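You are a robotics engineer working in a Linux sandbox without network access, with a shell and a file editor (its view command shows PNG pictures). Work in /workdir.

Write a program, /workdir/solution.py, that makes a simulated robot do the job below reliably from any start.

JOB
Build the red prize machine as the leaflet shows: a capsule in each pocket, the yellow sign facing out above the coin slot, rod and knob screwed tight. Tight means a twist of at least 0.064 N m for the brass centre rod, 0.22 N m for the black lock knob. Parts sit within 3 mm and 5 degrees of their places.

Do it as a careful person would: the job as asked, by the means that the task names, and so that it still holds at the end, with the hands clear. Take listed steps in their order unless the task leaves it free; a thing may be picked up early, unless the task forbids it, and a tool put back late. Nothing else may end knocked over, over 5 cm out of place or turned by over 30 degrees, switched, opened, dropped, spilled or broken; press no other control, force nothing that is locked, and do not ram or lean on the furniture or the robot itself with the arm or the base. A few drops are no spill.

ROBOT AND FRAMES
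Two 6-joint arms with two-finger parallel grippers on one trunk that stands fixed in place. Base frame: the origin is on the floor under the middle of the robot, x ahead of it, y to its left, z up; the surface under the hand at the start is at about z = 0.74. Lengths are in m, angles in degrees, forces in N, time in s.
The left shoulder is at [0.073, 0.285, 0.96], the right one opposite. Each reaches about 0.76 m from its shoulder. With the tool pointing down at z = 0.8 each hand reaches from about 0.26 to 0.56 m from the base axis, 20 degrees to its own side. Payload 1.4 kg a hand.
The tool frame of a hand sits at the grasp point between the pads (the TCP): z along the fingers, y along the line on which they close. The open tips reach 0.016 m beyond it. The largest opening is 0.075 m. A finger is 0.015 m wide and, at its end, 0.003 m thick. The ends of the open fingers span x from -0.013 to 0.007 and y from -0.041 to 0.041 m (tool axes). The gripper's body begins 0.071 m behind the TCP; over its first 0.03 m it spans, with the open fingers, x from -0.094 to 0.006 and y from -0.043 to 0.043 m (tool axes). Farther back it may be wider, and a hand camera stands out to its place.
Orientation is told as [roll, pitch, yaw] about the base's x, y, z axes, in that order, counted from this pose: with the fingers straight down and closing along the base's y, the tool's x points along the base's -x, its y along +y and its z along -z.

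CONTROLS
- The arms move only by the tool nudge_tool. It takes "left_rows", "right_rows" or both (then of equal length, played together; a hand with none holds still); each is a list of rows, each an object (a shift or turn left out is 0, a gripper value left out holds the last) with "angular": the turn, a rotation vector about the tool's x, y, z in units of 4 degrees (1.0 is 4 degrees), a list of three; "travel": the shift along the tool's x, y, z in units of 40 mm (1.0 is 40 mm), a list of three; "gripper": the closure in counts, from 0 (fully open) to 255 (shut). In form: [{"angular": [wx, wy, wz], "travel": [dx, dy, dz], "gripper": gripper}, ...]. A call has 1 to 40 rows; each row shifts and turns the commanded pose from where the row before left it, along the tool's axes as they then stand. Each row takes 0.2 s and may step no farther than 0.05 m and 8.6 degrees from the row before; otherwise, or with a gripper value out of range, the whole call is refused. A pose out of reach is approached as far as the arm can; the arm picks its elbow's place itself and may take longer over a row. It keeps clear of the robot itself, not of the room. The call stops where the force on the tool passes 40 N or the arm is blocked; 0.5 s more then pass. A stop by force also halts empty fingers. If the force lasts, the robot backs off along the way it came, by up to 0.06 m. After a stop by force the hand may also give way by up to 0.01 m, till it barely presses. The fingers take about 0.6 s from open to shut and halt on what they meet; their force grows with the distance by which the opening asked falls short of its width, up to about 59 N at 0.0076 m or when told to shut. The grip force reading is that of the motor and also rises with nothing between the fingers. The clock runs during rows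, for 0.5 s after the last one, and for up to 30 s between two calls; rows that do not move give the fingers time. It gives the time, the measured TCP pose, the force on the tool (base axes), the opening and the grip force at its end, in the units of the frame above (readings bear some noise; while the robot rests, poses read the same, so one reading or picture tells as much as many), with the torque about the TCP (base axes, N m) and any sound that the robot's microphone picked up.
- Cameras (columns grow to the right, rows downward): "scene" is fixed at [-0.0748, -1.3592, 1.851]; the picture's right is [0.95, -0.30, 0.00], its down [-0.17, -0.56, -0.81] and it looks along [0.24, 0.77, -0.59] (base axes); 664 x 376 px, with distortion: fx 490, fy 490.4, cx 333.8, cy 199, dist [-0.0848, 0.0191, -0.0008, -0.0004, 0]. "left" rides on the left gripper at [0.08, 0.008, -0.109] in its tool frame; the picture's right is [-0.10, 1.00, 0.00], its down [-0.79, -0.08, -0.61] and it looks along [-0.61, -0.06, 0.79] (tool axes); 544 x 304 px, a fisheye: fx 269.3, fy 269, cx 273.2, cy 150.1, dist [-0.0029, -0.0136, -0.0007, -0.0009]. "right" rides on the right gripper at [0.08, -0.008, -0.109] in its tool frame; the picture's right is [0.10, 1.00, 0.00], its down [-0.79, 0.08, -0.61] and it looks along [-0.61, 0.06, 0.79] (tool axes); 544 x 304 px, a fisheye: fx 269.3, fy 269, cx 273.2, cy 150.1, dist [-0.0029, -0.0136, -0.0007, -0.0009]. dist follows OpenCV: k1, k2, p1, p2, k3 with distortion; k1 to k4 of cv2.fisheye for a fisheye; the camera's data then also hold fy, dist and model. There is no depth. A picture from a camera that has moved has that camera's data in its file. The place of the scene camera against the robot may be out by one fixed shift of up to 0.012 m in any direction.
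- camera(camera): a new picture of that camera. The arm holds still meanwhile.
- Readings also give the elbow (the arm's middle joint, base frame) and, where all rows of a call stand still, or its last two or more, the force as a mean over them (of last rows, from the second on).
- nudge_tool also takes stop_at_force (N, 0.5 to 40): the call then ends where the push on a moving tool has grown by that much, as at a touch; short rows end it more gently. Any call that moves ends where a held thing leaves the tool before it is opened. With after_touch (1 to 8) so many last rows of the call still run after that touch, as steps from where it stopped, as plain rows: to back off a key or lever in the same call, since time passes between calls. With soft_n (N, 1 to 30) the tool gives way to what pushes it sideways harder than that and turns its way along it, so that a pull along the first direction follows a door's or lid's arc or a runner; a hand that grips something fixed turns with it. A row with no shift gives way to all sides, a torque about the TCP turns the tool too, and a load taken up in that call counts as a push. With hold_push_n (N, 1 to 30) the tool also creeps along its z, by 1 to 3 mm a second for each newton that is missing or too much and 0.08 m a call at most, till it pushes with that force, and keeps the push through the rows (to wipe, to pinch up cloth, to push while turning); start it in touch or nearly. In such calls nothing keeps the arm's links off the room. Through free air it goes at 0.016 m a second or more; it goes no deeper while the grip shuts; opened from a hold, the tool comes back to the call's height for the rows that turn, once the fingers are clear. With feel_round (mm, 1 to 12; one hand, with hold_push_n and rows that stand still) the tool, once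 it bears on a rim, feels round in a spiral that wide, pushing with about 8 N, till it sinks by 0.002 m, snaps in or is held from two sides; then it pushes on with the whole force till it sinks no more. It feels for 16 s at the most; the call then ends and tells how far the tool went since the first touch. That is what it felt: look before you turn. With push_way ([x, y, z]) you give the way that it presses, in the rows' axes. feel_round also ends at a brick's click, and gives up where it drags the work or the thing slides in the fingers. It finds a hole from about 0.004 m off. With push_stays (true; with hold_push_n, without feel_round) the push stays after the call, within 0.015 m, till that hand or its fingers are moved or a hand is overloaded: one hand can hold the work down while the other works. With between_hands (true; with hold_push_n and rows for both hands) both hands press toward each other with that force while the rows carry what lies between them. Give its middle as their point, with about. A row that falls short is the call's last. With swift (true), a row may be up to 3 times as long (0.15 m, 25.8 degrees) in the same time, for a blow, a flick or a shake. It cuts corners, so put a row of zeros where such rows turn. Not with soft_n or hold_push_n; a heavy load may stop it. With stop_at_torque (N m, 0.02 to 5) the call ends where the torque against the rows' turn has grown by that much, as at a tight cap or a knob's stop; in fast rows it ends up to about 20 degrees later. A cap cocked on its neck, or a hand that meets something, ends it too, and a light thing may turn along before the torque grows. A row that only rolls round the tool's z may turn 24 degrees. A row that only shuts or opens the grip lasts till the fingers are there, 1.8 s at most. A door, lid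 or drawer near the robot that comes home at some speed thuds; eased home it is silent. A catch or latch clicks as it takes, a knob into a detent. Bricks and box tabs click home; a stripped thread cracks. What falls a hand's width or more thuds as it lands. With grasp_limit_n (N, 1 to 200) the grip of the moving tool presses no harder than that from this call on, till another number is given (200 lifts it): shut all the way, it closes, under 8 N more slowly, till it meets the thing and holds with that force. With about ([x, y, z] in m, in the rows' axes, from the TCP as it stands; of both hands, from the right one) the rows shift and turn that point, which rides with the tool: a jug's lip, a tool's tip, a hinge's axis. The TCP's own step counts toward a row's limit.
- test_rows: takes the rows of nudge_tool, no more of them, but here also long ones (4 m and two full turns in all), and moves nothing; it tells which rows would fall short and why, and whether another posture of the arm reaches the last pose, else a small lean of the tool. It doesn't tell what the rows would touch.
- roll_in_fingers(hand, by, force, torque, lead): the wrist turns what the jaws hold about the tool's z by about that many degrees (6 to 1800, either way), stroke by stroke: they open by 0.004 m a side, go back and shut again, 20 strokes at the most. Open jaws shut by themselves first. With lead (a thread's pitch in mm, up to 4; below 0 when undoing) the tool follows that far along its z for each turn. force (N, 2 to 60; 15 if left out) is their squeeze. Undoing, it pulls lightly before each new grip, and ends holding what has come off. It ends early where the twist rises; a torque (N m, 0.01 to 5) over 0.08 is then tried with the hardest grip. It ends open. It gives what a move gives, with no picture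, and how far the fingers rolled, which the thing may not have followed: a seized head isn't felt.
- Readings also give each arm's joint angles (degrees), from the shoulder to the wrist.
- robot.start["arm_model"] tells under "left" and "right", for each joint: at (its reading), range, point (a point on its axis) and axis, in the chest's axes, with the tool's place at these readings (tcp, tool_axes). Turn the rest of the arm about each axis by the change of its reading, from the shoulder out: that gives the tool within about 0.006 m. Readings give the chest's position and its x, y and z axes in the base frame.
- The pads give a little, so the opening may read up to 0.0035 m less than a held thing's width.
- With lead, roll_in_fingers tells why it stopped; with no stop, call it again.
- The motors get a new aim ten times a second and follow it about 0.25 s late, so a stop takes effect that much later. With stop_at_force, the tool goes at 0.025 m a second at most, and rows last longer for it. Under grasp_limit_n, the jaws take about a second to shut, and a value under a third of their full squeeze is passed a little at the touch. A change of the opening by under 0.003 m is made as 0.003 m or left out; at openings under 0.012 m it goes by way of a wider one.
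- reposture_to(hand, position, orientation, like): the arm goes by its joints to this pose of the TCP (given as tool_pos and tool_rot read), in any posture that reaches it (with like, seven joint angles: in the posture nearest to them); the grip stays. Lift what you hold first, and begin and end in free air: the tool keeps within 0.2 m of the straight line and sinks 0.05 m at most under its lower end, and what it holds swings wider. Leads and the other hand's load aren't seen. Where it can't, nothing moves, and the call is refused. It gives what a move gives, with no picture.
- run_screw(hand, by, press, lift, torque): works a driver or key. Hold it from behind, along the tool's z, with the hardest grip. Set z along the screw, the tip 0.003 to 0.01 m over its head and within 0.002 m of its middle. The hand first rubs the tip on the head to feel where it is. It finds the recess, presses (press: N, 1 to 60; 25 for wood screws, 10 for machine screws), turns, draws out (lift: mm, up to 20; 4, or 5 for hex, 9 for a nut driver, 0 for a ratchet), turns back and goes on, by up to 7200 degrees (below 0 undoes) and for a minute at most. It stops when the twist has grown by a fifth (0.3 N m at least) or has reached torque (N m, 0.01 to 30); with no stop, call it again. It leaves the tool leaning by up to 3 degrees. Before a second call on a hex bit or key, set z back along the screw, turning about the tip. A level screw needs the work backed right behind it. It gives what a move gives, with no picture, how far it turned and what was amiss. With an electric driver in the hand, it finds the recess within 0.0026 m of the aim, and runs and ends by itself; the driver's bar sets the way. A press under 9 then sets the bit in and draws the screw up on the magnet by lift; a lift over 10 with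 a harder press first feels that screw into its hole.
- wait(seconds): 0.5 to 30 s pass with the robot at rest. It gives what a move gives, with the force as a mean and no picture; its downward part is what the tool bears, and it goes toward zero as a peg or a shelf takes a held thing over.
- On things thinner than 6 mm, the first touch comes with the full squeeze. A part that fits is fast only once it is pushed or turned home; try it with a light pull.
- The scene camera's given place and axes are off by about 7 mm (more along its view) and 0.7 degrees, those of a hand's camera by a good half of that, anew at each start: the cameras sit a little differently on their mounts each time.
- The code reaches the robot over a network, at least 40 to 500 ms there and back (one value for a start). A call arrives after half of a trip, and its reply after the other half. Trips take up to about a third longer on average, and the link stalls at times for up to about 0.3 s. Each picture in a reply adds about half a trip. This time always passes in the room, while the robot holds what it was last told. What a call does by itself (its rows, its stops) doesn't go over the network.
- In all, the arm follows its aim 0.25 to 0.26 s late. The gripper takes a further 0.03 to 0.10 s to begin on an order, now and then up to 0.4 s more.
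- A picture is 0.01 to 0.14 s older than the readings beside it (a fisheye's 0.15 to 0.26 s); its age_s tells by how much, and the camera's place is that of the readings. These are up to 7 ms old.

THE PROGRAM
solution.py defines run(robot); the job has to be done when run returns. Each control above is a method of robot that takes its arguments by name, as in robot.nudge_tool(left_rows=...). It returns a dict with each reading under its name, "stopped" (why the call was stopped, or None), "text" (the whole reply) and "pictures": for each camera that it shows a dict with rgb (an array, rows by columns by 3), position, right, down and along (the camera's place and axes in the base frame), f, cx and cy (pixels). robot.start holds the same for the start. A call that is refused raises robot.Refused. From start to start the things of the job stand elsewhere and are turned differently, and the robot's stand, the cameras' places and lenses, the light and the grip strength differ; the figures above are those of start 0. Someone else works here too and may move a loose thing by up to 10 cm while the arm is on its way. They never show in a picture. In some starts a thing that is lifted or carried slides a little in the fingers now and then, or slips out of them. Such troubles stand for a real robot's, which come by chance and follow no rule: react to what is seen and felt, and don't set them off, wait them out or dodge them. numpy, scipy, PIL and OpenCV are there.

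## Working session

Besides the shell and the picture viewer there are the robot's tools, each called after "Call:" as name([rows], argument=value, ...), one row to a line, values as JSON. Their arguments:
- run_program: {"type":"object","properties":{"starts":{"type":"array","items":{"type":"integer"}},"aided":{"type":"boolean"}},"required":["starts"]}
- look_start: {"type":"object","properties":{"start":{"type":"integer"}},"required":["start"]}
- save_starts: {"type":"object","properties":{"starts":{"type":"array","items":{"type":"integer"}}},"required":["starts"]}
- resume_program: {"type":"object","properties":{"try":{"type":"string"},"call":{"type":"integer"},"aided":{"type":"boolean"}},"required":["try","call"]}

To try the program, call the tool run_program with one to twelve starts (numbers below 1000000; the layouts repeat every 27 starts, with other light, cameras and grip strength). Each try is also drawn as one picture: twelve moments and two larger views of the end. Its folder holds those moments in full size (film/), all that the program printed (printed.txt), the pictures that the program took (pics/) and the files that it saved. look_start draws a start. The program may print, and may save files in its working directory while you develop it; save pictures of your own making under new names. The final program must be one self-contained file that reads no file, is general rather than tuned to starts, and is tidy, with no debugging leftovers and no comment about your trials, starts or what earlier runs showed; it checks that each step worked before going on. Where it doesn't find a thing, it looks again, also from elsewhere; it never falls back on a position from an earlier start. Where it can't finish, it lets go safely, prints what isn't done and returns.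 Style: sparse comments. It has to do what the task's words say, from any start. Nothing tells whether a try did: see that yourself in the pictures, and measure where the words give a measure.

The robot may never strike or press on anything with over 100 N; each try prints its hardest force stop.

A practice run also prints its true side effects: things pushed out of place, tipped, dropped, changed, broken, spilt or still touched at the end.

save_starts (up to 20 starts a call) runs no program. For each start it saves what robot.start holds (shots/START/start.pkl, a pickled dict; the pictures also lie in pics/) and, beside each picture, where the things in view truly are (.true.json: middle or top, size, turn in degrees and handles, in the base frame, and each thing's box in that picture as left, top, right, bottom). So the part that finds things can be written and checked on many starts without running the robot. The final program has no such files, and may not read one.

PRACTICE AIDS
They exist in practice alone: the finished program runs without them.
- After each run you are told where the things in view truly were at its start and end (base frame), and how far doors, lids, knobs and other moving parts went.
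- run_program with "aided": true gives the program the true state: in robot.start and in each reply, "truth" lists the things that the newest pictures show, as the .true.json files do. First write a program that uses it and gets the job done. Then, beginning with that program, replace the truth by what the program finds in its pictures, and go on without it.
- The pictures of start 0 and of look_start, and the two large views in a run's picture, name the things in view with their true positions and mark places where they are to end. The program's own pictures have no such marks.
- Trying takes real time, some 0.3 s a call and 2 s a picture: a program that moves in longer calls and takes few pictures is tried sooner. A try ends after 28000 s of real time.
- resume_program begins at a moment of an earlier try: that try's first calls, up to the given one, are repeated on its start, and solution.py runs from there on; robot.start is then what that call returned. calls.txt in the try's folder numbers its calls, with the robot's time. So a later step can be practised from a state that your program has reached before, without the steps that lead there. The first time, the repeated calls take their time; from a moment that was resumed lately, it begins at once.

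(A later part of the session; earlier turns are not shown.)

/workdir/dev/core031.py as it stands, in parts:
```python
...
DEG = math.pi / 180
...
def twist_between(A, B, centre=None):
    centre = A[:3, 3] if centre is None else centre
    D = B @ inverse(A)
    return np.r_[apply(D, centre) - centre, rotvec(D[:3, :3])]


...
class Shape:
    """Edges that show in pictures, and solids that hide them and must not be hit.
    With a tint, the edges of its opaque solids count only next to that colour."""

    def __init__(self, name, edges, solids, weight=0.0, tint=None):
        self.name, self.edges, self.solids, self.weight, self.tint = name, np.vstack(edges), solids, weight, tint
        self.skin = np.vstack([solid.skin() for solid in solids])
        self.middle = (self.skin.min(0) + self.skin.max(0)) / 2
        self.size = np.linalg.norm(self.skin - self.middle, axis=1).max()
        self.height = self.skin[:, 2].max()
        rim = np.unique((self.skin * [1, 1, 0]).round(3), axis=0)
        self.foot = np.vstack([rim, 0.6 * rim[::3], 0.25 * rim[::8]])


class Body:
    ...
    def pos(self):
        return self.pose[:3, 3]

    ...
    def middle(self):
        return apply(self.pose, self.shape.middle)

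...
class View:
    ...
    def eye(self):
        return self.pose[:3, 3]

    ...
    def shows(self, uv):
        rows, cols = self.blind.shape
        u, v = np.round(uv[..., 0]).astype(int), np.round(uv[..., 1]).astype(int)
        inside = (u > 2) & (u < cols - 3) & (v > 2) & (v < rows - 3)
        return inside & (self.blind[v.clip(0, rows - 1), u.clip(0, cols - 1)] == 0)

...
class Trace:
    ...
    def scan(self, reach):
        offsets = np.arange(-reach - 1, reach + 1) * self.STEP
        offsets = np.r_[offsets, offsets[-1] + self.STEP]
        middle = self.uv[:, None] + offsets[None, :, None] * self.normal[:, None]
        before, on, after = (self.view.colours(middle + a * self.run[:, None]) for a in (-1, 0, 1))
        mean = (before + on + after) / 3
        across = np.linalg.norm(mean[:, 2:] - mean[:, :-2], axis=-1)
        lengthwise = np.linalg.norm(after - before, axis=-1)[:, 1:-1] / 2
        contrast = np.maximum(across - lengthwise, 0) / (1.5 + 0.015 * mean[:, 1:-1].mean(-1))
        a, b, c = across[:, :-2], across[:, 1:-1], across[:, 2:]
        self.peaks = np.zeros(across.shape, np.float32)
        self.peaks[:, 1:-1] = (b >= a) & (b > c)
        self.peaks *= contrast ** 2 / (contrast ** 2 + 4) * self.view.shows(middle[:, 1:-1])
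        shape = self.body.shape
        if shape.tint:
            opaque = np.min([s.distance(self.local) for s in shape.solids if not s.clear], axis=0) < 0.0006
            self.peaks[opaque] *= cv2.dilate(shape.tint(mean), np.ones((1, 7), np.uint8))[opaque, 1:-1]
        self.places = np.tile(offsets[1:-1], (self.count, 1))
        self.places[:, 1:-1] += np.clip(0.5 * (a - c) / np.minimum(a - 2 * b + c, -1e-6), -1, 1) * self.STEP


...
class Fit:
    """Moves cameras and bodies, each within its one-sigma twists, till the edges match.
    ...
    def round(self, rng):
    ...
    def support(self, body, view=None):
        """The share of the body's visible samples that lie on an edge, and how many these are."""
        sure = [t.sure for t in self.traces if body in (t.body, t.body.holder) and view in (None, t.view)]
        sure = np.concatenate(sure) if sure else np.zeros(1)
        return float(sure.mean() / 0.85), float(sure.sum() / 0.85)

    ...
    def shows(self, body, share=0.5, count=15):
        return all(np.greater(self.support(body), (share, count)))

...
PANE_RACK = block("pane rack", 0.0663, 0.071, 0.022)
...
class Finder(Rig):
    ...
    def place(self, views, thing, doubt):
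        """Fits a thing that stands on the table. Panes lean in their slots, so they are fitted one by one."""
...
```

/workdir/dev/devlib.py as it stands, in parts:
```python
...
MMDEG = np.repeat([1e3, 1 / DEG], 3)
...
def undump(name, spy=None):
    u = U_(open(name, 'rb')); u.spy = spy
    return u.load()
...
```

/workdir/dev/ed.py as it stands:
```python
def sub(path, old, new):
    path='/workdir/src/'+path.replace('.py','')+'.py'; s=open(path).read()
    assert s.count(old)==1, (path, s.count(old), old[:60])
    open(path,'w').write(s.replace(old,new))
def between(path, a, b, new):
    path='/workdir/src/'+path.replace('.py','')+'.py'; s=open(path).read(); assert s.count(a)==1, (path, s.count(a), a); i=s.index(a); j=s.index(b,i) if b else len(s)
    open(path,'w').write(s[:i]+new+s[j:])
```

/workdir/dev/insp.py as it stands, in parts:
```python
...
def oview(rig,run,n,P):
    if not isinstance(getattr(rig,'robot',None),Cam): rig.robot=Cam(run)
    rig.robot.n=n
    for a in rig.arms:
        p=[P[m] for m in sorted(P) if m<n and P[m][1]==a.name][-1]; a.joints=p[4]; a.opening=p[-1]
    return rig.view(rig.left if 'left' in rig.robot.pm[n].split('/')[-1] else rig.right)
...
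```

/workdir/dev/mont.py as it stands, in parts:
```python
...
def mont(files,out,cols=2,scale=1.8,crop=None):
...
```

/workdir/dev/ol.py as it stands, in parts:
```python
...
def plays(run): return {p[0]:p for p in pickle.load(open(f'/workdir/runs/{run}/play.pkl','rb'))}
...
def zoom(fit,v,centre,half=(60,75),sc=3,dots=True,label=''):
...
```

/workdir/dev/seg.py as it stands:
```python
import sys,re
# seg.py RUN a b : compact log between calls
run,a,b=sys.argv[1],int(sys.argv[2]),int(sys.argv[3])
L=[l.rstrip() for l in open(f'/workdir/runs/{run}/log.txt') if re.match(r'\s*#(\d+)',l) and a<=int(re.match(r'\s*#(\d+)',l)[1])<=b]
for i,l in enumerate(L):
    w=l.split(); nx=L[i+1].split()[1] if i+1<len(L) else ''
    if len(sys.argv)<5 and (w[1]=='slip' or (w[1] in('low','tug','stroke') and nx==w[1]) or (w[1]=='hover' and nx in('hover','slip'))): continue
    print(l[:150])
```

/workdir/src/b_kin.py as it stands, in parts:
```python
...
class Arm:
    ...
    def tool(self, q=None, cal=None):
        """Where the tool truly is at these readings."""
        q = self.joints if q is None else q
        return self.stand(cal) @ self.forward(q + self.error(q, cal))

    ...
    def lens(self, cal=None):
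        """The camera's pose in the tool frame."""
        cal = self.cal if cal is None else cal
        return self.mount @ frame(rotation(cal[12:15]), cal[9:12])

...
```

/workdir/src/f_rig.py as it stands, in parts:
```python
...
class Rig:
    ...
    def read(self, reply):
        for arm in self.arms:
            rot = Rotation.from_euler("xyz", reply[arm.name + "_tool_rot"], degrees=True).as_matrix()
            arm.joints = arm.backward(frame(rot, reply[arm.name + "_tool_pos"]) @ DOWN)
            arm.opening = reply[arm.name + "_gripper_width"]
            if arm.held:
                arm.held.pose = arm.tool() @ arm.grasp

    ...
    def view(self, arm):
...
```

```bash
cd /workdir && grep -n "holder pane rack\|spot.*pane rack\|confirm sign" runs/031_start69/log.txt | head -20; grep -c . runs/031_start69/log.txt; grep -h "inspect\|wide" runs/031_*/log.txt | grep "pane" | cut -c1-120 | head -100
```

```text
6:#49 spot 1.17 pane rack 0.96/127 0.85/112 0.89/125 0.79/127
183:#547 holder pane rack 0.82/116
184:#547 confirm sign pane 0.82/163 err 12.9 2.0 -0.2 tilt 3
191:#568 holder pane rack 0.67/107
192:#568 confirm sign pane 0.57/113 err 15.6 3.2 -0.5 tilt 3
194:#573 holder pane rack 0.79/9
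195:#573 confirm sign pane 0.41/23 err 12.5 2.4 -0.3 tilt 3
197:#576 holder pane rack 0.80/114
198:#576 confirm sign pane 0.59/119 err 15.8 2.7 -0.2 tilt 3
200:#582 holder pane rack 0.82/10
201:#582 confirm sign pane 0.24/13 err 13.6 1.6 -0.1 tilt 3
203:#585 holder pane rack 0.80/81
204:#585 confirm sign pane 0.74/147 err 12.4 2.3 -0.0 tilt 3
206:#589 holder pane rack 0.94/12
207:#589 confirm sign pane 0.40/27 err 9.3 0.9 -0.0 tilt 3
209:#592 holder pane rack 0.71/101
210:#592 confirm sign pane 0.69/140 err 10.6 3.6 -0.1 tilt 3
212:#599 holder pane rack 0.00/0
213:#599 confirm sign pane 0.55/45 err 9.5 3.6 0.0 tilt 3
215:#602 holder pane rack 0.66/71
558
#784 inspect pane 0.82/66 0.57/75 0.4 0.2 0.3 -0.3 -0.0 0.4 err 0.1 0.9 -0.3 tilt 0
#784 wide pane 0.83/66 0.58/76 0.7 0.3 0.3 -0.2 -0.1 0.4 err 0.1 1.0 -0.3 tilt 0
#823 inspect pane 0.88/71 0.68/102 -0.3 -0.4 0.1 -0.3 -0.1 0.2 err 0.8 -0.2 -0.1 tilt 0
#823 wide pane 0.87/70 0.67/102 1.4 -0.4 0.1 -0.3 -0.3 0.3 err -0.8 -0.1 -0.1 tilt 0
#872 inspect pane 0.87/70 0.86/134 -1.0 0.6 0.0 0.2 0.0 0.2 err 0.3 0.7 -0.0 tilt 0
#872 wide pane 0.87/70 0.86/134 -2.2 0.9 0.1 0.2 0.3 0.2 err 0.1 -0.2 -0.1 tilt 0
#940 inspect sign pane 0.49/39 0.74/93 -0.4 -1.5 -0.7 -0.5 -0.1 0.9 err 0.3 2.7 0.7 tilt 0
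#940 wide sign pane 0.49/38 0.80/101 -0.6 -2.9 -0.7 -1.1 -0.0 0.8 err 0.4 3.5 0.7 tilt 0
#953 inspect pane 0.87/70 0.60/80 0.3 -0.4 -0.1 -0.2 0.1 0.4 err -0.1 1.6 0.1 tilt 0
#953 wide pane 0.88/70 0.60/80 0.8 -0.4 -0.2 -0.2 -0.0 0.4 err -0.1 2.0 0.2 tilt 0
#992 inspect pane 0.31/24 0.57/80 0.9 -0.3 -0.1 -0.2 0.2 -0.4 err -1.2 0.5 0.1 tilt 0
#992 wide pane 0.30/24 0.60/84 1.8 -0.4 -0.2 -0.2 -0.0 -0.3 err -2.0 0.5 0.2 tilt 0
#996 inspect pane 0.66/52 0.44/70 -0.5 0.0 0.6 -0.1 0.5 -0.3 err -0.1 0.2 -0.6 tilt 0
#996 wide pane 0.67/53 0.45/71 -1.2 0.0 0.6 -0.1 0.6 -0.3 err 0.5 0.2 -0.6 tilt 0
#1038 inspect pane 0.80/64 0.73/86 0.6 0.1 -0.4 0.0 -0.0 0.1 err -0.8 1.6 0.4 tilt 0
#1038 wide pane 0.80/64 0.73/86 1.2 -0.1 -0.5 -0.0 -0.1 0.1 err -0.6 2.2 0.5 tilt 0
#1115 inspect sign pane 0.30/23 0.49/75 -0.3 -1.0 -0.6 -0.3 -0.2 1.5 err -0.7 2.5 0.6 tilt 0
#1115 wide sign pane 0.30/24 0.46/72 4.0 -1.4 -0.8 -0.5 -0.0 1.5 err -5.1 2.7 0.8 tilt 0
#1119 inspect sign pane 0.60/84 0.44/96 0.3 2.3 0.0 0.4 0.0 -0.0 err -1.5 -0.2 -0.0 tilt 0
#1119 wide sign pane 0.59/83 0.44/96 0.5 2.7 0.0 0.5 0.0 -0.0 err -1.6 -0.4 -0.0 tilt 0
#834 inspect pane 0.38/30 0.44/63 -0.7 0.1 0.2 0.2 -0.2 -0.2 err 0.1 -0.6 -0.2 tilt 0
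#834 wide pane 0.39/30 0.45/63 -1.4 0.2 0.2 0.2 -0.1 -0.2 err 0.7 -0.6 -0.2 tilt 0
#838 inspect pane 0.48/52 0.62/77 0.0 -0.2 -0.4 0.0 -0.0 0.1 err -0.9 -0.4 0.4 tilt 0
#838 wide pane 0.48/52 0.62/77 0.1 -0.3 -0.4 -0.1 -0.0 0.1 err -1.0 -0.3 0.4 tilt 0
#881 inspect pane 0.92/73 0.70/96 -0.8 -0.2 0.3 0.0 -0.3 -0.1 err 1.0 -3.1 -0.3 tilt 0
#881 wide pane 0.92/73 0.72/103 -2.1 -0.2 0.2 -0.0 -0.1 -0.1 err 0.9 -4.2 -0.2 tilt 0
#927 inspect pane 0.88/71 0.55/59 -0.2 -0.8 0.5 -0.1 0.1 -0.2 err 1.1 -0.3 -0.5 tilt 0
#927 wide pane 0.89/72 0.54/59 0.1 -1.2 0.6 -0.3 0.2 -0.2 err 1.4 0.1 -0.6 tilt 0
#993 inspect sign pane 0.89/59 0.65/142 -0.4 -0.4 0.4 -0.0 -0.0 -0.2 err 0.8 -0.3 -0.4 tilt 0
#993 wide sign pane 0.86/57 0.65/142 -0.5 -0.5 0.5 -0.0 0.0 -0.2 err 0.9 -0.3 -0.5 tilt 0
#917 inspect pane 0.83/67 0.65/67 0.5 0.8 0.1 0.1 -0.1 0.1 err -0.1 -0.1 -0.1 tilt 0
#917 wide pane 0.84/68 0.67/68 0.9 1.1 0.1 0.3 -0.2 0.2 err 0.2 0.0 -0.1 tilt 0
#960 inspect pane 0.68/54 0.60/92 0.2 0.6 -0.1 0.0 -0.1 -0.2 err 0.1 -1.0 0.1 tilt 0
#960 wide pane 0.68/54 0.62/94 0.3 0.6 -0.0 -0.0 -0.2 -0.2 err 0.0 -1.0 0.0 tilt 0
#997 inspect pane 0.31/24 0.48/55 0.4 -0.1 -0.4 0.1 0.1 -0.0 err 0.9 0.3 0.4 tilt 0
#997 wide pane 0.31/24 0.46/52 1.6 -0.1 -0.5 0.0 0.0 -0.1 err 0.9 1.4 0.5 tilt 0
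#1001 inspect pane 0.69/70 0.05/4 -0.0 0.6 0.3 -0.2 -0.2 1.5 err 0.0 -0.4 -0.3 tilt 0
#1001 wide pane 0.67/68 0.05/4 1.3 1.0 1.2 0.0 -0.0 1.4 err -0.2 1.0 -1.2 tilt 0
#1005 inspect pane 0.34/49 0.55/44 0.8 -0.0 -0.3 0.2 0.1 -0.1 err 0.9 0.7 0.3 tilt 0
#1005 wide pane 0.39/48 0.56/44 2.4 -0.0 -0.3 0.2 -0.3 -0.0 err 0.9 1.9 0.3 tilt 0
#1009 inspect pane 0.96/76 0.80/64 0.3 0.0 0.2 0.1 -0.2 0.1 err 0.8 -0.0 -0.2 tilt 0
#1009 wide pane 0.96/76 0.80/64 0.7 0.0 0.3 0.1 -0.3 0.1 err 0.8 0.2 -0.3 tilt 0
#683 inspect pane 0.91/73 0.63/72 -0.6 0.3 0.1 0.0 -0.0 -0.1 err 0.9 -0.3 -0.1 tilt 0
#683 wide pane 0.90/73 0.63/73 -1.1 0.5 0.2 0.2 0.1 -0.1 err 0.8 -0.6 -0.2 tilt 0
#719 inspect pane 0.87/70 0.81/106 0.6 -0.1 -0.5 0.4 -0.1 0.2 err 0.4 0.7 0.5 tilt 0
#719 wide pane 0.89/71 0.82/106 2.2 -0.1 -0.4 0.4 -0.3 0.2 err -1.1 0.7 0.4 tilt 0
#760 inspect pane 0.97/78 0.78/122 -0.3 0.4 0.0 -0.2 0.2 -0.3 err 0.5 0.6 -0.0 tilt 0
#760 wide pane 0.95/76 0.78/120 -0.4 0.5 0.1 -0.1 0.2 -0.3 err 0.4 0.5 -0.1 tilt 0
#801 inspect sign pane 0.83/67 0.50/86 0.3 -1.1 0.2 -0.4 -0.1 0.3 err 1.5 1.1 -0.2 tilt 0
#801 wide sign pane 0.84/68 0.50/87 0.3 -1.2 0.3 -0.5 0.1 0.3 err 1.3 1.2 -0.3 tilt 0
#636 inspect pane 0.00/0 0.82/108 -0.4 -0.0 -0.4 -0.5 -0.1 0.1 err 0.9 0.3 0.4 tilt 0
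#636 wide pane 0.00/0 0.78/138 -2.2 0.2 -0.4 -0.3 -0.1 0.2 err 1.0 2.1 0.4 tilt 0
#697 inspect pane 0.94/100 0.50/53 0.1 -0.6 0.1 0.2 0.2 -0.6 err -0.8 0.1 -0.1 tilt 0
#697 wide pane 0.95/100 0.50/53 0.3 -1.1 0.1 0.0 0.2 -0.6 err -0.9 0.4 -0.1 tilt 0
#746 inspect pane 0.00/0 0.31/21 -0.0 -0.2 -0.6 0.1 -0.0 0.0 err 0.6 0.5 0.6 tilt 0
#746 wide pane 0.00/0 0.30/21 0.0 0.1 -1.4 -0.0 0.0 -0.1 err 1.0 0.4 1.4 tilt 0
#749 inspect pane 0.24/20 0.41/57 0.4 -0.6 -0.3 0.2 0.2 0.1 err 0.2 -0.1 0.3 tilt 0
#749 wide pane 0.23/20 0.41/57 0.7 -1.0 -0.3 -0.0 0.0 0.1 err -0.0 -0.3 0.3 tilt 0
#753 inspect pane 0.52/62 0.28/32 -0.3 -0.4 -0.9 -0.0 -0.1 0.2 err 0.6 0.8 0.9 tilt 0
#753 wide pane 0.60/89 0.29/33 -2.2 -0.7 -0.8 -0.1 -0.0 0.4 err 0.4 2.6 0.8 tilt 0
#757 inspect pane 0.58/73 0.01/0 -0.0 -0.3 -0.6 -0.0 0.1 0.3 err 0.6 0.4 0.6 tilt 0
#757 wide pane 0.58/73 0.01/0 -0.0 -0.5 -0.6 -0.1 0.1 0.3 err 0.5 0.4 0.6 tilt 0
#591 inspect pane 0.85/68 0.63/79 0.0 -0.4 0.5 0.0 0.1 0.3 err -1.5 0.0 -0.5 tilt 0
#591 wide pane 0.85/69 0.64/79 0.2 -0.5 0.6 -0.0 0.1 0.3 err -1.7 0.1 -0.6 tilt 0
#640 inspect pane 0.84/67 0.76/114 -0.5 0.3 0.5 0.2 0.3 0.4 err -0.1 -0.3 -0.5 tilt 0
#640 wide pane 0.83/67 0.77/116 -0.7 0.3 0.5 0.2 0.4 0.4 err -0.1 -0.1 -0.5 tilt 0
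#681 inspect pane 0.75/60 0.67/96 -0.0 0.6 -0.0 0.4 0.2 0.4 err 0.0 -0.2 0.0 tilt 0
#681 wide pane 0.76/61 0.67/95 0.0 0.6 -0.0 0.4 0.2 0.4 err 0.1 -0.2 0.1 tilt 0
#721 inspect sign pane 0.78/63 0.76/168 -0.5 -0.5 0.6 -0.4 -0.1 -0.1 err 0.4 0.6 -0.6 tilt 0
#721 wide sign pane 0.77/62 0.76/167 -0.6 -0.6 0.6 -0.4 0.0 -0.1 err 0.4 0.6 -0.6 tilt 0
#530 inspect pane 0.85/68 0.87/135 0.5 0.1 0.6 0.3 0.0 0.2 err 0.7 0.1 -0.6 tilt 0
#530 wide pane 0.85/68 0.88/137 1.4 0.1 0.7 0.3 -0.0 0.2 err 0.7 0.9 -0.7 tilt 0
#581 inspect pane 0.83/67 0.78/77 0.9 -0.7 -0.3 -0.1 0.0 0.4 err 0.2 -0.4 0.3 tilt 0
#581 wide pane 0.83/67 0.77/80 1.6 -0.8 -0.2 -0.1 -0.2 0.3 err 0.3 0.2 0.2 tilt 0
#617 inspect pane 0.82/66 0.50/64 -0.5 -1.0 0.1 0.2 0.2 0.1 err -1.0 -0.4 -0.1 tilt 0
#617 wide pane 0.83/67 0.50/64 -1.0 -1.8 0.1 -0.2 0.4 0.1 err -0.6 -0.0 -0.1 tilt 0
#654 inspect sign pane 0.92/74 0.60/129 -0.3 -0.4 0.2 0.3 0.2 0.1 err 0.4 -0.7 -0.2 tilt 0
#654 wide sign pane 0.92/74 0.60/130 -0.4 -0.5 0.4 0.3 0.1 0.1 err 0.6 -0.6 -0.4 tilt 0
#654 inspect pane 0.16/12 0.53/61 -1.0 -0.0 -0.3 0.3 -0.2 -0.6 err 0.1 0.6 0.3 tilt 0
#654 wide pane 0.17/13 0.52/63 -2.2 0.3 -0.3 0.5 0.0 -0.5 err 0.3 1.6 0.3 tilt 0
#658 inspect pane 0.43/45 0.47/59 0.5 0.1 -0.6 -0.0 0.1 -0.0 err 0.4 -1.2 0.6 tilt 0
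#658 wide pane 0.43/44 0.49/60 1.3 0.2 -0.7 0.0 0.1 -0.1 err 0.5 -1.9 0.7 tilt 0
#662 inspect pane 0.48/70 0.00/0 -0.2 0.1 -0.5 -0.1 0.2 -0.3 err 0.6 -0.6 0.5 tilt 0
#662 wide pane 0.48/69 0.00/0 -0.9 0.1 -0.4 -0.1 0.2 -0.3 err 0.5 0.1 0.4 tilt 0
#666 inspect pane 0.53/77 0.49/76 -0.4 -0.2 0.3 0.2 0.0 -0.3 err -0.0 -0.2 -0.3 tilt 0
#666 wide pane 0.51/75 0.50/77 -0.6 -0.4 0.3 0.1 0.1 -0.3 err -0.1 -0.0 -0.3 tilt 0
#706 inspect pane 0.65/52 0.85/132 -0.5 -0.5 -0.1 0.4 0.1 0.1 err 0.3 -0.3 0.1 tilt 0
#706 wide pane 0.66/53 0.85/131 -0.9 -0.5 -0.0 0.4 0.2 0.1 err 0.2 -0.1 0.0 tilt 0
#765 inspect pane 0.86/69 0.53/57 -0.7 -1.0 -0.2 0.0 -0.0 0.0 err 0.5 0.4 0.2 tilt 0
#765 wide pane 0.85/69 0.55/58 -1.2 -1.6 -0.3 -0.3 0.1 0.0 err 0.9 0.7 0.3 tilt 0
#807 inspect sign pane 0.78/61 0.67/130 -0.9 -0.0 -0.7 0.0 0.2 -0.1 err -0.3 -0.3 0.7 tilt 0
#807 wide sign pane 0.78/60 0.67/129 -1.1 0.5 -0.8 0.2 0.3 -0.1 err -0.1 -0.8 0.8 tilt 0
#713 inspect pane 0.92/73 0.65/93 0.3 1.0 -0.1 -0.0 -0.2 0.1 err -0.8 0.8 0.1 tilt 0
#713 wide pane 0.92/73 0.65/92 0.7 1.1 -0.1 -0.0 -0.2 0.1 err -0.9 1.1 0.1 tilt 0
#749 inspect pane 0.89/71 0.74/78 -0.0 0.9 0.5 -0.2 -0.0 0.1 err 0.3 -0.3 -0.5 tilt 0
#749 wide pane 0.90/72 0.74/79 0.7 1.2 0.5 -0.0 0.1 0.1 err 0.1 0.5 -0.5 tilt 0
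#793 inspect pane 0.74/60 0.67/107 0.1 -0.4 -0.1 -0.0 0.0 -0.2 err 0.0 1.3 0.1 tilt 0
#793 wide pane 0.76/62 0.67/107 1.6 -0.5 -0.3 -0.1 -0.1 -0.2 err -1.4 1.4 0.3 tilt 0
#839 inspect sign pane 0.49/39 0.46/83 1.1 0.1 -0.5 -0.1 -0.1 -0.0 err -0.2 0.9 0.5 tilt 0
#839 wide sign pane 0.52/41 0.46/83 1.8 0.4 -0.4 0.1 -0.0 -0.0 err -1.0 0.7 0.4 tilt 0
```

```bash
cd /workdir && cat dev/mont.py; python3 -c "
import cv2,numpy as np
ims=[cv2.imread('runs/031_start72/f%04d_inspect.jpg'%n) for n in (746,749,753)]
cv2.imwrite('/tmp/a.jpg',cv2.resize(np.vstack(ims),None,fx=.8,fy=.8))
ims=[cv2.imread('runs/031_start69/f%04d_%s.jpg'%(n,t)) for n,t in ((547,'holder'),(568,'holder'))]
cv2.imwrite('/tmp/b.jpg',np.vstack(ims))
"
```

```text
import sys,cv2,numpy as np
def mont(files,out,cols=2,scale=1.8,crop=None):
    ims=[]
    for f in files:
        im=cv2.imread(f) if isinstance(f,str) else f
        if crop: im=im[crop[1]:crop[3],crop[0]:crop[2]]
        im=cv2.resize(im,None,fx=scale,fy=scale,interpolation=cv2.INTER_CUBIC)
        if isinstance(f,str): cv2.putText(im,f.split('/')[-1][:-4],(3,14),0,.5,(0,255,255),1)
        ims.append(im)
    H=max(i.shape[0] for i in ims);W=max(i.shape[1] for i in ims)
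    ims=[cv2.copyMakeBorder(i,0,H-i.shape[0],0,W-i.shape[1],0) for i in ims]
    while len(ims)%cols: ims.append(np.zeros_like(ims[0]))
    cv2.imwrite(out,np.vstack([np.hstack(ims[i:i+cols]) for i in range(0,len(ims),cols)]))
if __name__=='__main__':
    mont(sys.argv[4:],sys.argv[1],int(sys.argv[2]),float(sys.argv[3]))
```

View /tmp/a.jpg

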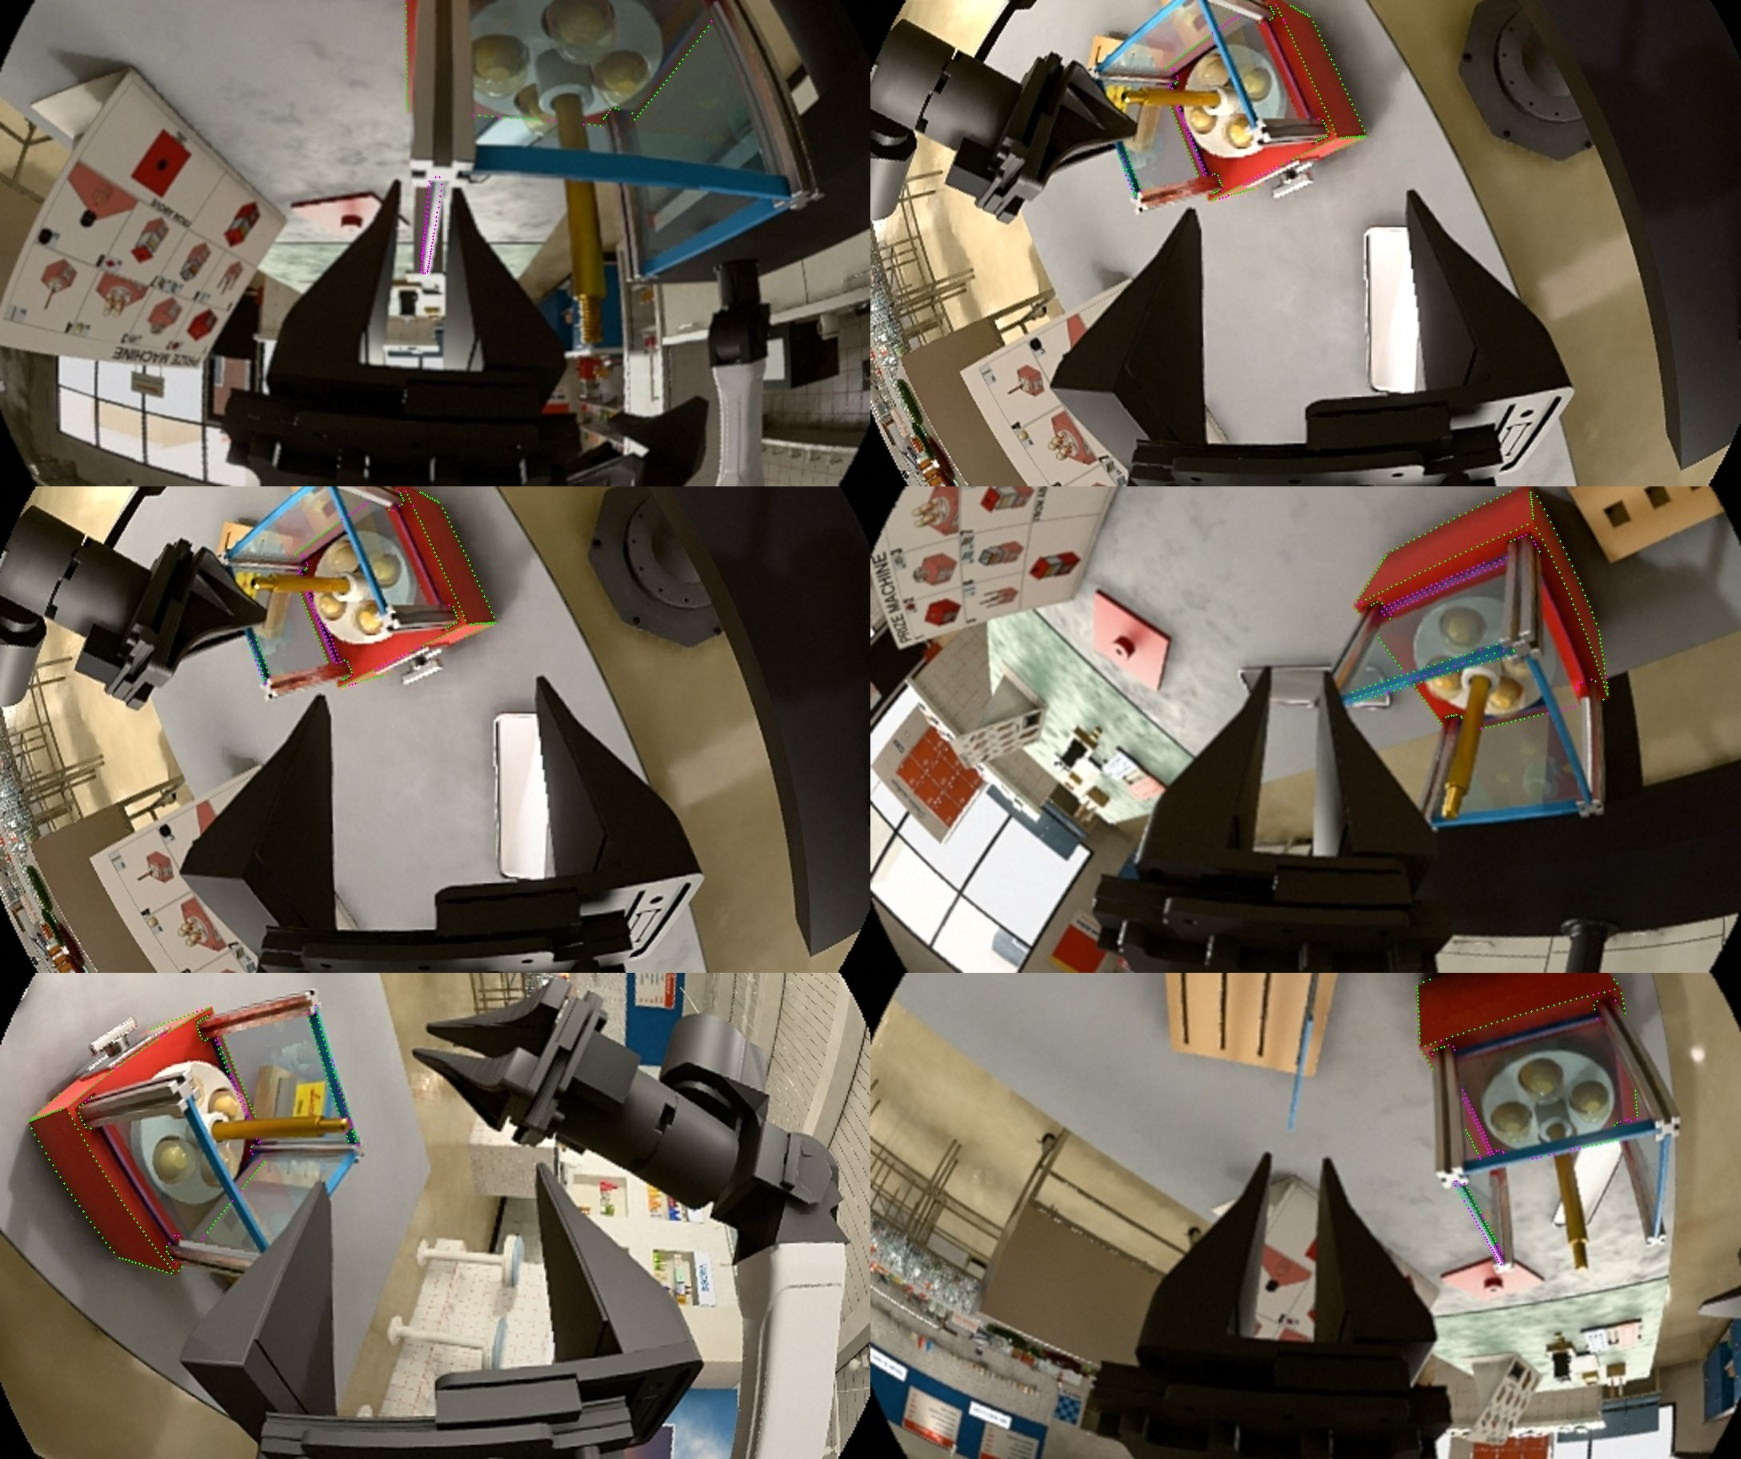

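View /tmp/b.jpg

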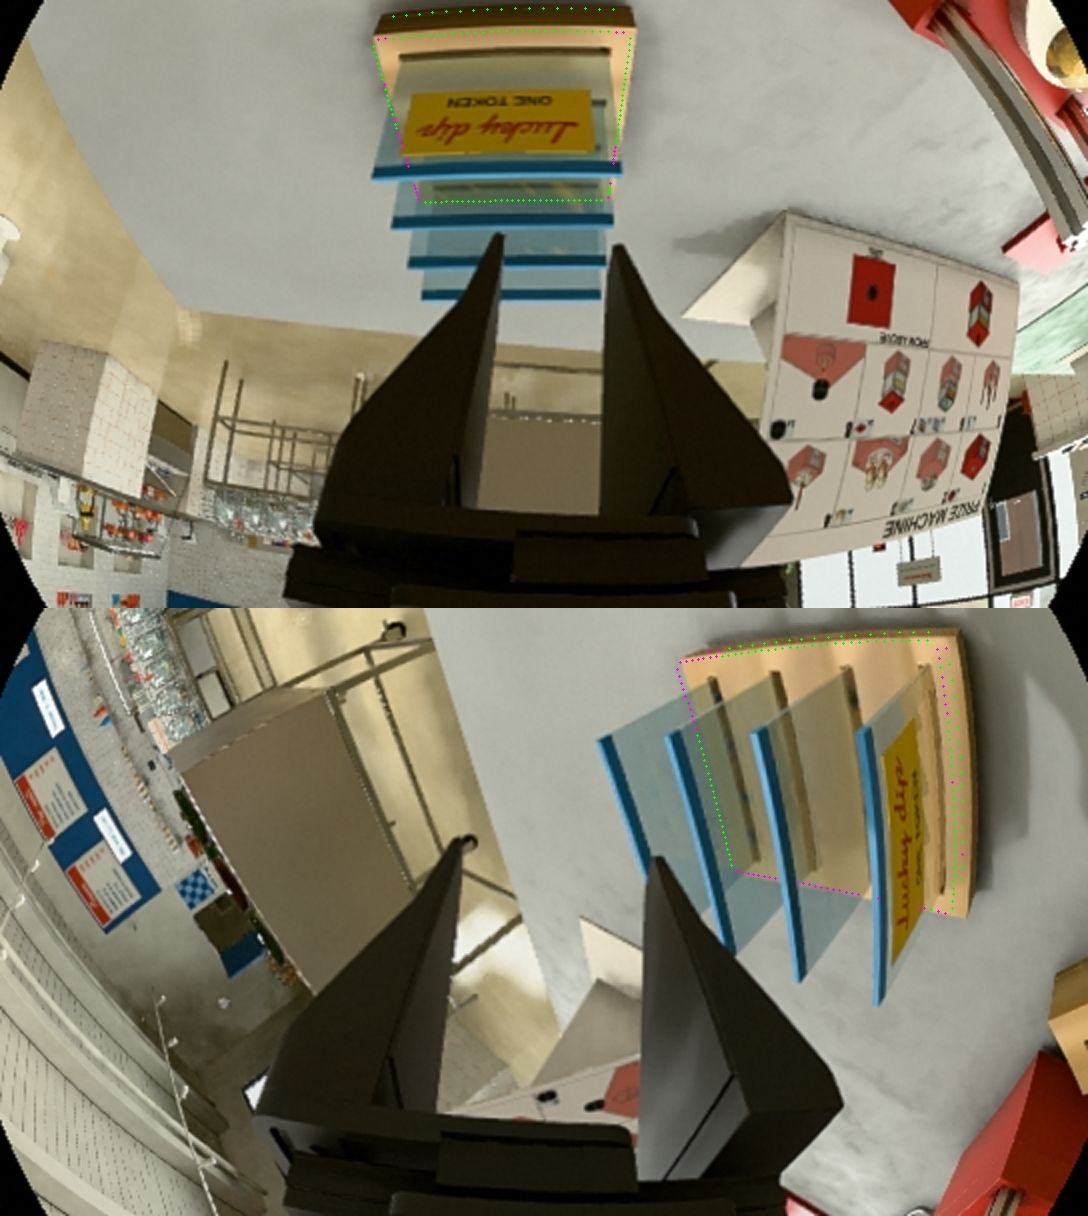

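```bash
cd /workdir && sed -n 176,200p runs/031_start69/log.txt | cut -c1-170; ls runs/031_start69 | grep ck_; python3 dev/seg.py runs/031_start69 543 570 2>&1 | cut -c1-170 | head -50
```

```text
#536 hover post 0.85/92 0.85/83 -0.3 -0.1 27.1 0.2 0.3 0.0 err 0.1 0.0 -0.8 tilt 0
#537 low 18.1 0.3 -0.3 21.3 0.1 0.2 0.0
#538 low 9.1 0.4 -0.3 11.2 0.1 0.2 0.0
#539 low -3.0 -0.4 -0.3 0.2 0.1 0.2 0.0
#544 inspect post 0.86/146 0.80/135 -0.8 0.1 0.6 0.1 0.2 0.9 err 0.4 -0.4 -0.3 tilt 0
#544 wide post 0.86/146 0.80/135 -0.9 0.2 0.6 0.1 0.2 0.8 err 0.4 -0.3 -0.3 tilt 0
[ck posts call 544 t=1575 cpu=159]
#547 holder pane rack 0.82/116
#547 confirm sign pane 0.82/163 err 12.9 2.0 -0.2 tilt 3
#549 confirm knob 0.89/94
#549 fetch knob right tilt 10
#553 confirm knob 0.81/85
#561 low 14.9 0.4 -1.0 17.3 -0.2 -0.3 -0.0
#562 low 5.9 -0.5 0.0 7.7 -0.1 0.0 -0.0
#563 low -3.0 1.0 -1.2 -0.5 -0.2 -0.2 -0.0
#568 holder pane rack 0.67/107
#568 confirm sign pane 0.57/113 err 15.6 3.2 -0.5 tilt 3
#568 drag pane rack left tilt 60: 4 of 13
#573 holder pane rack 0.79/9
#573 confirm sign pane 0.41/23 err 12.5 2.4 -0.3 tilt 3
#573 trouble the sign pane is not under the hand
#576 holder pane rack 0.80/114
#576 confirm sign pane 0.59/119 err 15.8 2.7 -0.2 tilt 3
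#576 drag pane rack left tilt 60: 4 of 13
#582 holder pane rack 0.82/10
ck_capsules.pkl
ck_posts.pkl
ck_prepare.pkl
ck_rod.pkl
ck_wheel.pkl
Traceback (most recent call last):
  File "/workdir/dev/seg.py", line 4, in <module>
    L=[l.rstrip() for l in open(f'/workdir/runs/{run}/log.txt') if re.match(r'\s*#(\d+)',l) and a<=int(re.match(r'\s*#(\d+)',l)[1])<=b]
                           ~~~~^^^^^^^^^^^^^^^^^^^^^^^^^^^^^^^^
FileNotFoundError: [Errno 2] No such file or directory: '/workdir/runs/runs/031_start69/log.txt'
```

```bash
cd /workdir && cat > /tmp/e2.py <<'EOF'
exec(open('/workdir/dev/ed.py').read())
sub('c_vis','''    With a tint, the edges of its opaque solids count only next to that colour."""

    def __init__(self, name, edges, solids, weight=0.0, tint=None):
        self.name, self.edges, self.solids, self.weight, self.tint = name, np.vstack(edges), solids, weight, tint
''','''    With a tint, the edges of its opaque solids count only next to that colour; edges fainter than grain hardly count."""

    def __init__(self, name, edges, solids, weight=0.0, tint=None, grain=2.0):
        self.name, self.edges, self.solids = name, np.vstack(edges), solids
        self.weight, self.tint, self.grain = weight, tint, grain
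''')
sub('c_vis','''        self.peaks *= contrast ** 2 / (contrast ** 2 + 4) * self.view.shows(middle[:, 1:-1])
        shape = self.body.shape
''','''        shape = self.body.shape
        self.peaks *= contrast ** 2 / (contrast ** 2 + shape.grain ** 2) * self.view.shows(middle[:, 1:-1])
''')
EOF
python3 /tmp/e2.py; cat > dev/rk.py <<'EOF'
exec(open('/workdir/dev/insp.py').read())
def rack_cases(tags,ck='posts',name='pane rack'):
    for d in sorted(sum((glob.glob(f'/workdir/runs/{t}*') for t in tags),[])):
        run=d.split('/')[-1]
        if not os.path.exists(d+f'/ck_{ck}.pkl'): continue
        n0,rig=undump(d+f'/ck_{ck}.pkl'); P=plays(run)
        ns=[]
        for l in open(d+'/log.txt'):
            w=l.split()
            if l.startswith('#') and int(w[0][1:])>n0:
                if w[1] in('tug','slip') : break
                if w[1]=='confirm' and {'pane rack':'pane','post rack':'rod','capsule tray':'capsule'}[name] in w[2:4]: ns.append(int(w[0][1:]))
        thing=[b for b in rig.room.bodies if b.name==name][0]
        yield run,rig,thing,[(n,oview(rig,run,n,P)) for n in ns[:2]]
def state(rig): return {b:b.seat for b in rig.room.bodies}
def reset(rig,st,v):
    for b,s in st.items(): b.seat=s
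    v.pose=v.arm.tool(v.joints)@v.arm.lens()
EOF
cat > /tmp/t1.py <<'EOF'
exec(open('/workdir/dev/rk.py').read())
ims=[]
for run,rig,rack,vs in rack_cases(['031_start69']):
    st=state(rig)
    for n,v in vs:
        for g in (None,2,5):
            reset(rig,st,v); PANE_RACK.grain=g or 2
            fit=rig.place([v],rack,0.7) if g else Fit([v],[rack],{},rig.room.bodies)
            print(n,g,fit.support(rack),twist_between(st[rack],rack.pose)*MMDEG)
            ims.append(zoom(fit,v,rack.middle,(95,75),3,label=f'{n} {g}'))
mont(ims,'/tmp/a.jpg',3,1)
EOF
python3 /tmp/t1.py
```

```text
547 None (0.28815614524115096, 41.206328769484585) [-0. -0.  0.  0.  0.  0.]
547 2 (0.8181122911443566, 116.99005763364299) [10.2   0.62  0.    0.    0.   -0.22]
547 5 (0.7750841524276015, 110.83703379714703) [10.23  0.55  0.    0.    0.   -0.16]
568 None (0.4822204150221778, 78.11970723359279) [-0. -0.  0.  0.  0.  0.]
568 2 (0.9102497029330988, 150.1912009839613) [-4.34 -0.63  0.    0.    0.   -0.13]
568 5 (0.8059786753032453, 132.98648142503546) [-4.4  -0.66  0.    0.    0.   -0.15]
```

View /tmp/a.jpg

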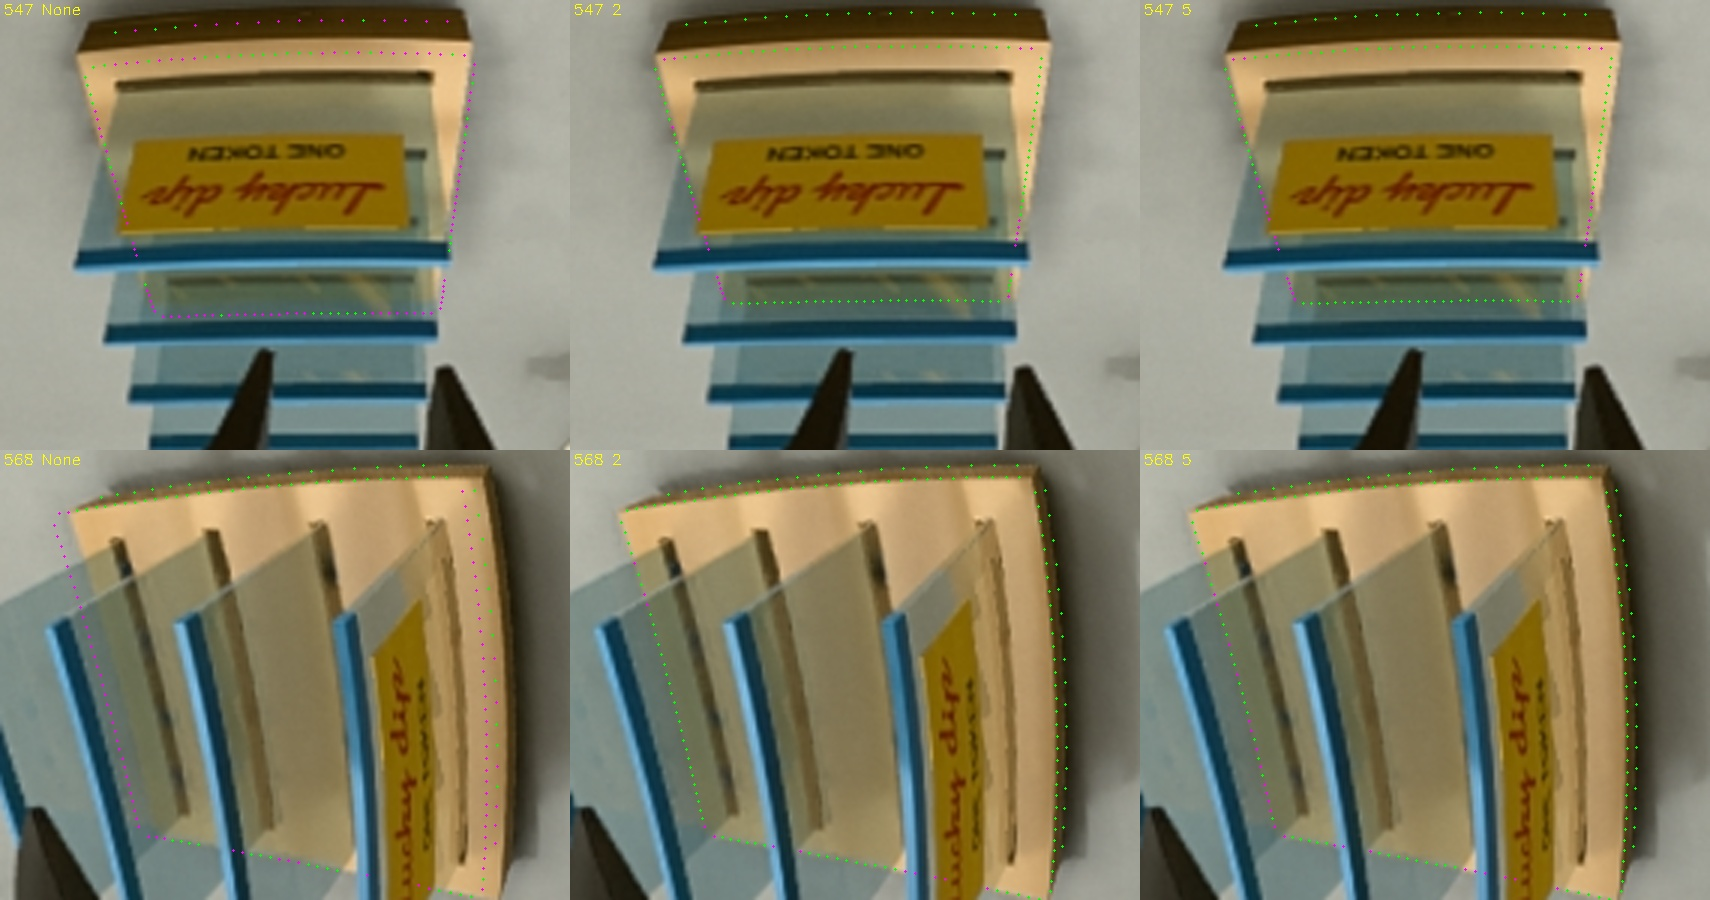

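```bash
cd /workdir && cat > /tmp/t2.py <<'EOF'
exec(open('/workdir/dev/rk.py').read())
import re
def calsig(rig,v,target):
    arm=v.arm; span=np.arange(3,23) if arm is rig.left else np.arange(23,43)
    T=arm.tool(v.joints)@arm.lens()
    J=np.array([twist_between(T,arm.tool(v.joints,arm.cal+1e-6*e)@arm.lens(arm.cal+1e-6*e),target) for e in np.eye(20)]).T/1e-6
    return np.sqrt(np.diag(J@rig.doubt[np.ix_(span,span)]@J.T))*MMDEG
for run,rig,rack,vs in rack_cases(['031']):
    st=state(rig)
    for n,v in vs:
        reset(rig,st,v)
        fit=rig.place([v],rack,0.7)
        print(run[-2:],n,v.arm.name[0],'%.2f/%d'%fit.support(rack),(twist_between(st[rack],rack.pose)*MMDEG)[[0,1,5]],'q',np.round(v.joints/DEG),'sig',calsig(rig,v,rack.middle)[:3],rack.pos[:2])
EOF
python3 /tmp/t2.py; python3 dev/seg.py 031_start69 543 548 v | cut -c1-200
```

```text
59 697 r 0.76/108 [-2.84 -1.84  0.01] q [ 10.  40.  96. -18. 133. -66.] sig [8.03 8.25 0.71] [ 0.67 -0.35]
59 701 r 0.67/28 [-2.58 -1.13 -0.32] q [  4.  59.  48.  52. 138.  69.] sig [8.   8.25 0.64] [ 0.67 -0.35]
62 638 r 0.93/131 [-1.79 -0.28 -0.33] q [ 30.  57.  63.   4. 131. -67.] sig [7.23 8.41 0.58] [ 0.7  -0.13]
62 642 r 0.00/0 [0. 0. 0.] q [ 27.  66.  48.  29. 156.  54.] sig [7.22 8.43 0.67] [ 0.7  -0.13]
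64 723 r 0.48/77 [-4.35 -8.31 -0.7 ] q [ 4. 49. 52. 49. 58. 29.] sig [7.38 8.07 0.59] [ 0.66 -0.19]
64 729 r 0.52/65 [0.03 0.45 6.87] q [ 17.  52.  63.  23. 123. -23.] sig [7.37 8.11 0.66] [ 0.66 -0.18]
66 618 r 0.97/136 [-4.98  0.25  0.09] q [ 16.  46.  78.  -3. 128. -68.] sig [7.73 8.47 0.67] [ 0.71 -0.29]
66 623 r 0.00/0 [0. 0. 0.] q [ 13.  64.  46.  33. 160.  58.] sig [7.71 8.52 0.73] [ 0.72 -0.29]
69 547 r 0.82/116 [10.2   0.62 -0.22] q [19. 34. 72. 48. 95. 15.] sig [7.27 7.93 0.52] [ 0.64 -0.14]
69 568 r 0.91/150 [-4.34 -0.63 -0.13] q [ 19.  36.  83.  12. 104. -56.] sig [7.28 7.82 0.58] [ 0.62 -0.15]
70 625 r 0.92/132 [-1.14 -0.33 -0.26] q [ 20.  25. 119. -20. 140. -60.] sig [7.78 7.34 0.61] [ 0.57 -0.3 ]
70 629 r 0.87/55 [-0.25 -0.   -0.14] q [-3. 39. 74. 59. 99. 68.] sig [7.76 7.34 0.52] [ 0.57 -0.3 ]
72 576 r 0.80/106 [-7.1   2.13 -0.32] q [12. 27. 86. 46. 94. 69.] sig [7.46 7.8  0.48] [ 0.62 -0.21]
72 582 r 0.84/67 [-2.72  1.01 -0.03] q [ 12.  54.  48.  60.  75. -51.] sig [7.45 7.84 0.59] [ 0.62 -0.21]
73 552 r 0.79/114 [ 0.42 -0.67 -0.26] q [ 12.  30.  89.  57. 116.  38.] sig [7.58 6.91 0.42] [ 0.51 -0.25]
73 554 r 0.89/110 [-2.66 -0.97 -0.18] q [   4.   22.  118.   -3.   65. -107.] sig [7.61 6.89 0.49] [ 0.51 -0.25]
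74 487 r 0.88/129 [-5.06  1.11 -0.05] q [ 35.  26.  93.  61. 150.   8.] sig [7.49 7.05 0.55] [ 0.52 -0.22]
74 489 r 0.88/128 [0.01 1.54 0.17] q [ 14.   9. 129. -12.  97. -80.] sig [7.52 7.08 0.53] [ 0.52 -0.22]
76 565 r 0.88/122 [-4.47 -2.26 -0.3 ] q [ 22.  27.  93.  16. 134. -41.] sig [7.59 7.83 0.54] [ 0.64 -0.25]
76 568 r 0.87/55 [-3.31  0.4   0.08] q [  6.  50.  57.  50.  72. -46.] sig [7.56 7.81 0.59] [ 0.64 -0.25]
80 622 r 0.87/128 [-0.24  0.17 -0.08] q [  8.  13. 123. -14. 100. -86.] sig [7.81 7.51 0.63] [ 0.6  -0.31]
80 626 r 0.86/55 [-0.42  1.48  0.09] q [ -3.  48.  58.  67. 100.  75.] sig [7.77 7.5  0.57] [ 0.6  -0.31]
#544 inspect post 0.86/146 0.80/135 -0.8 0.1 0.6 0.1 0.2 0.9 err 0.4 -0.4 -0.3 tilt 0
#544 wide post 0.86/146 0.80/135 -0.9 0.2 0.6 0.1 0.2 0.8 err 0.4 -0.3 -0.3 tilt 0
#547 holder pane rack 0.82/116
#547 confirm sign pane 0.82/163 err 12.9 2.0 -0.2 tilt 3
```

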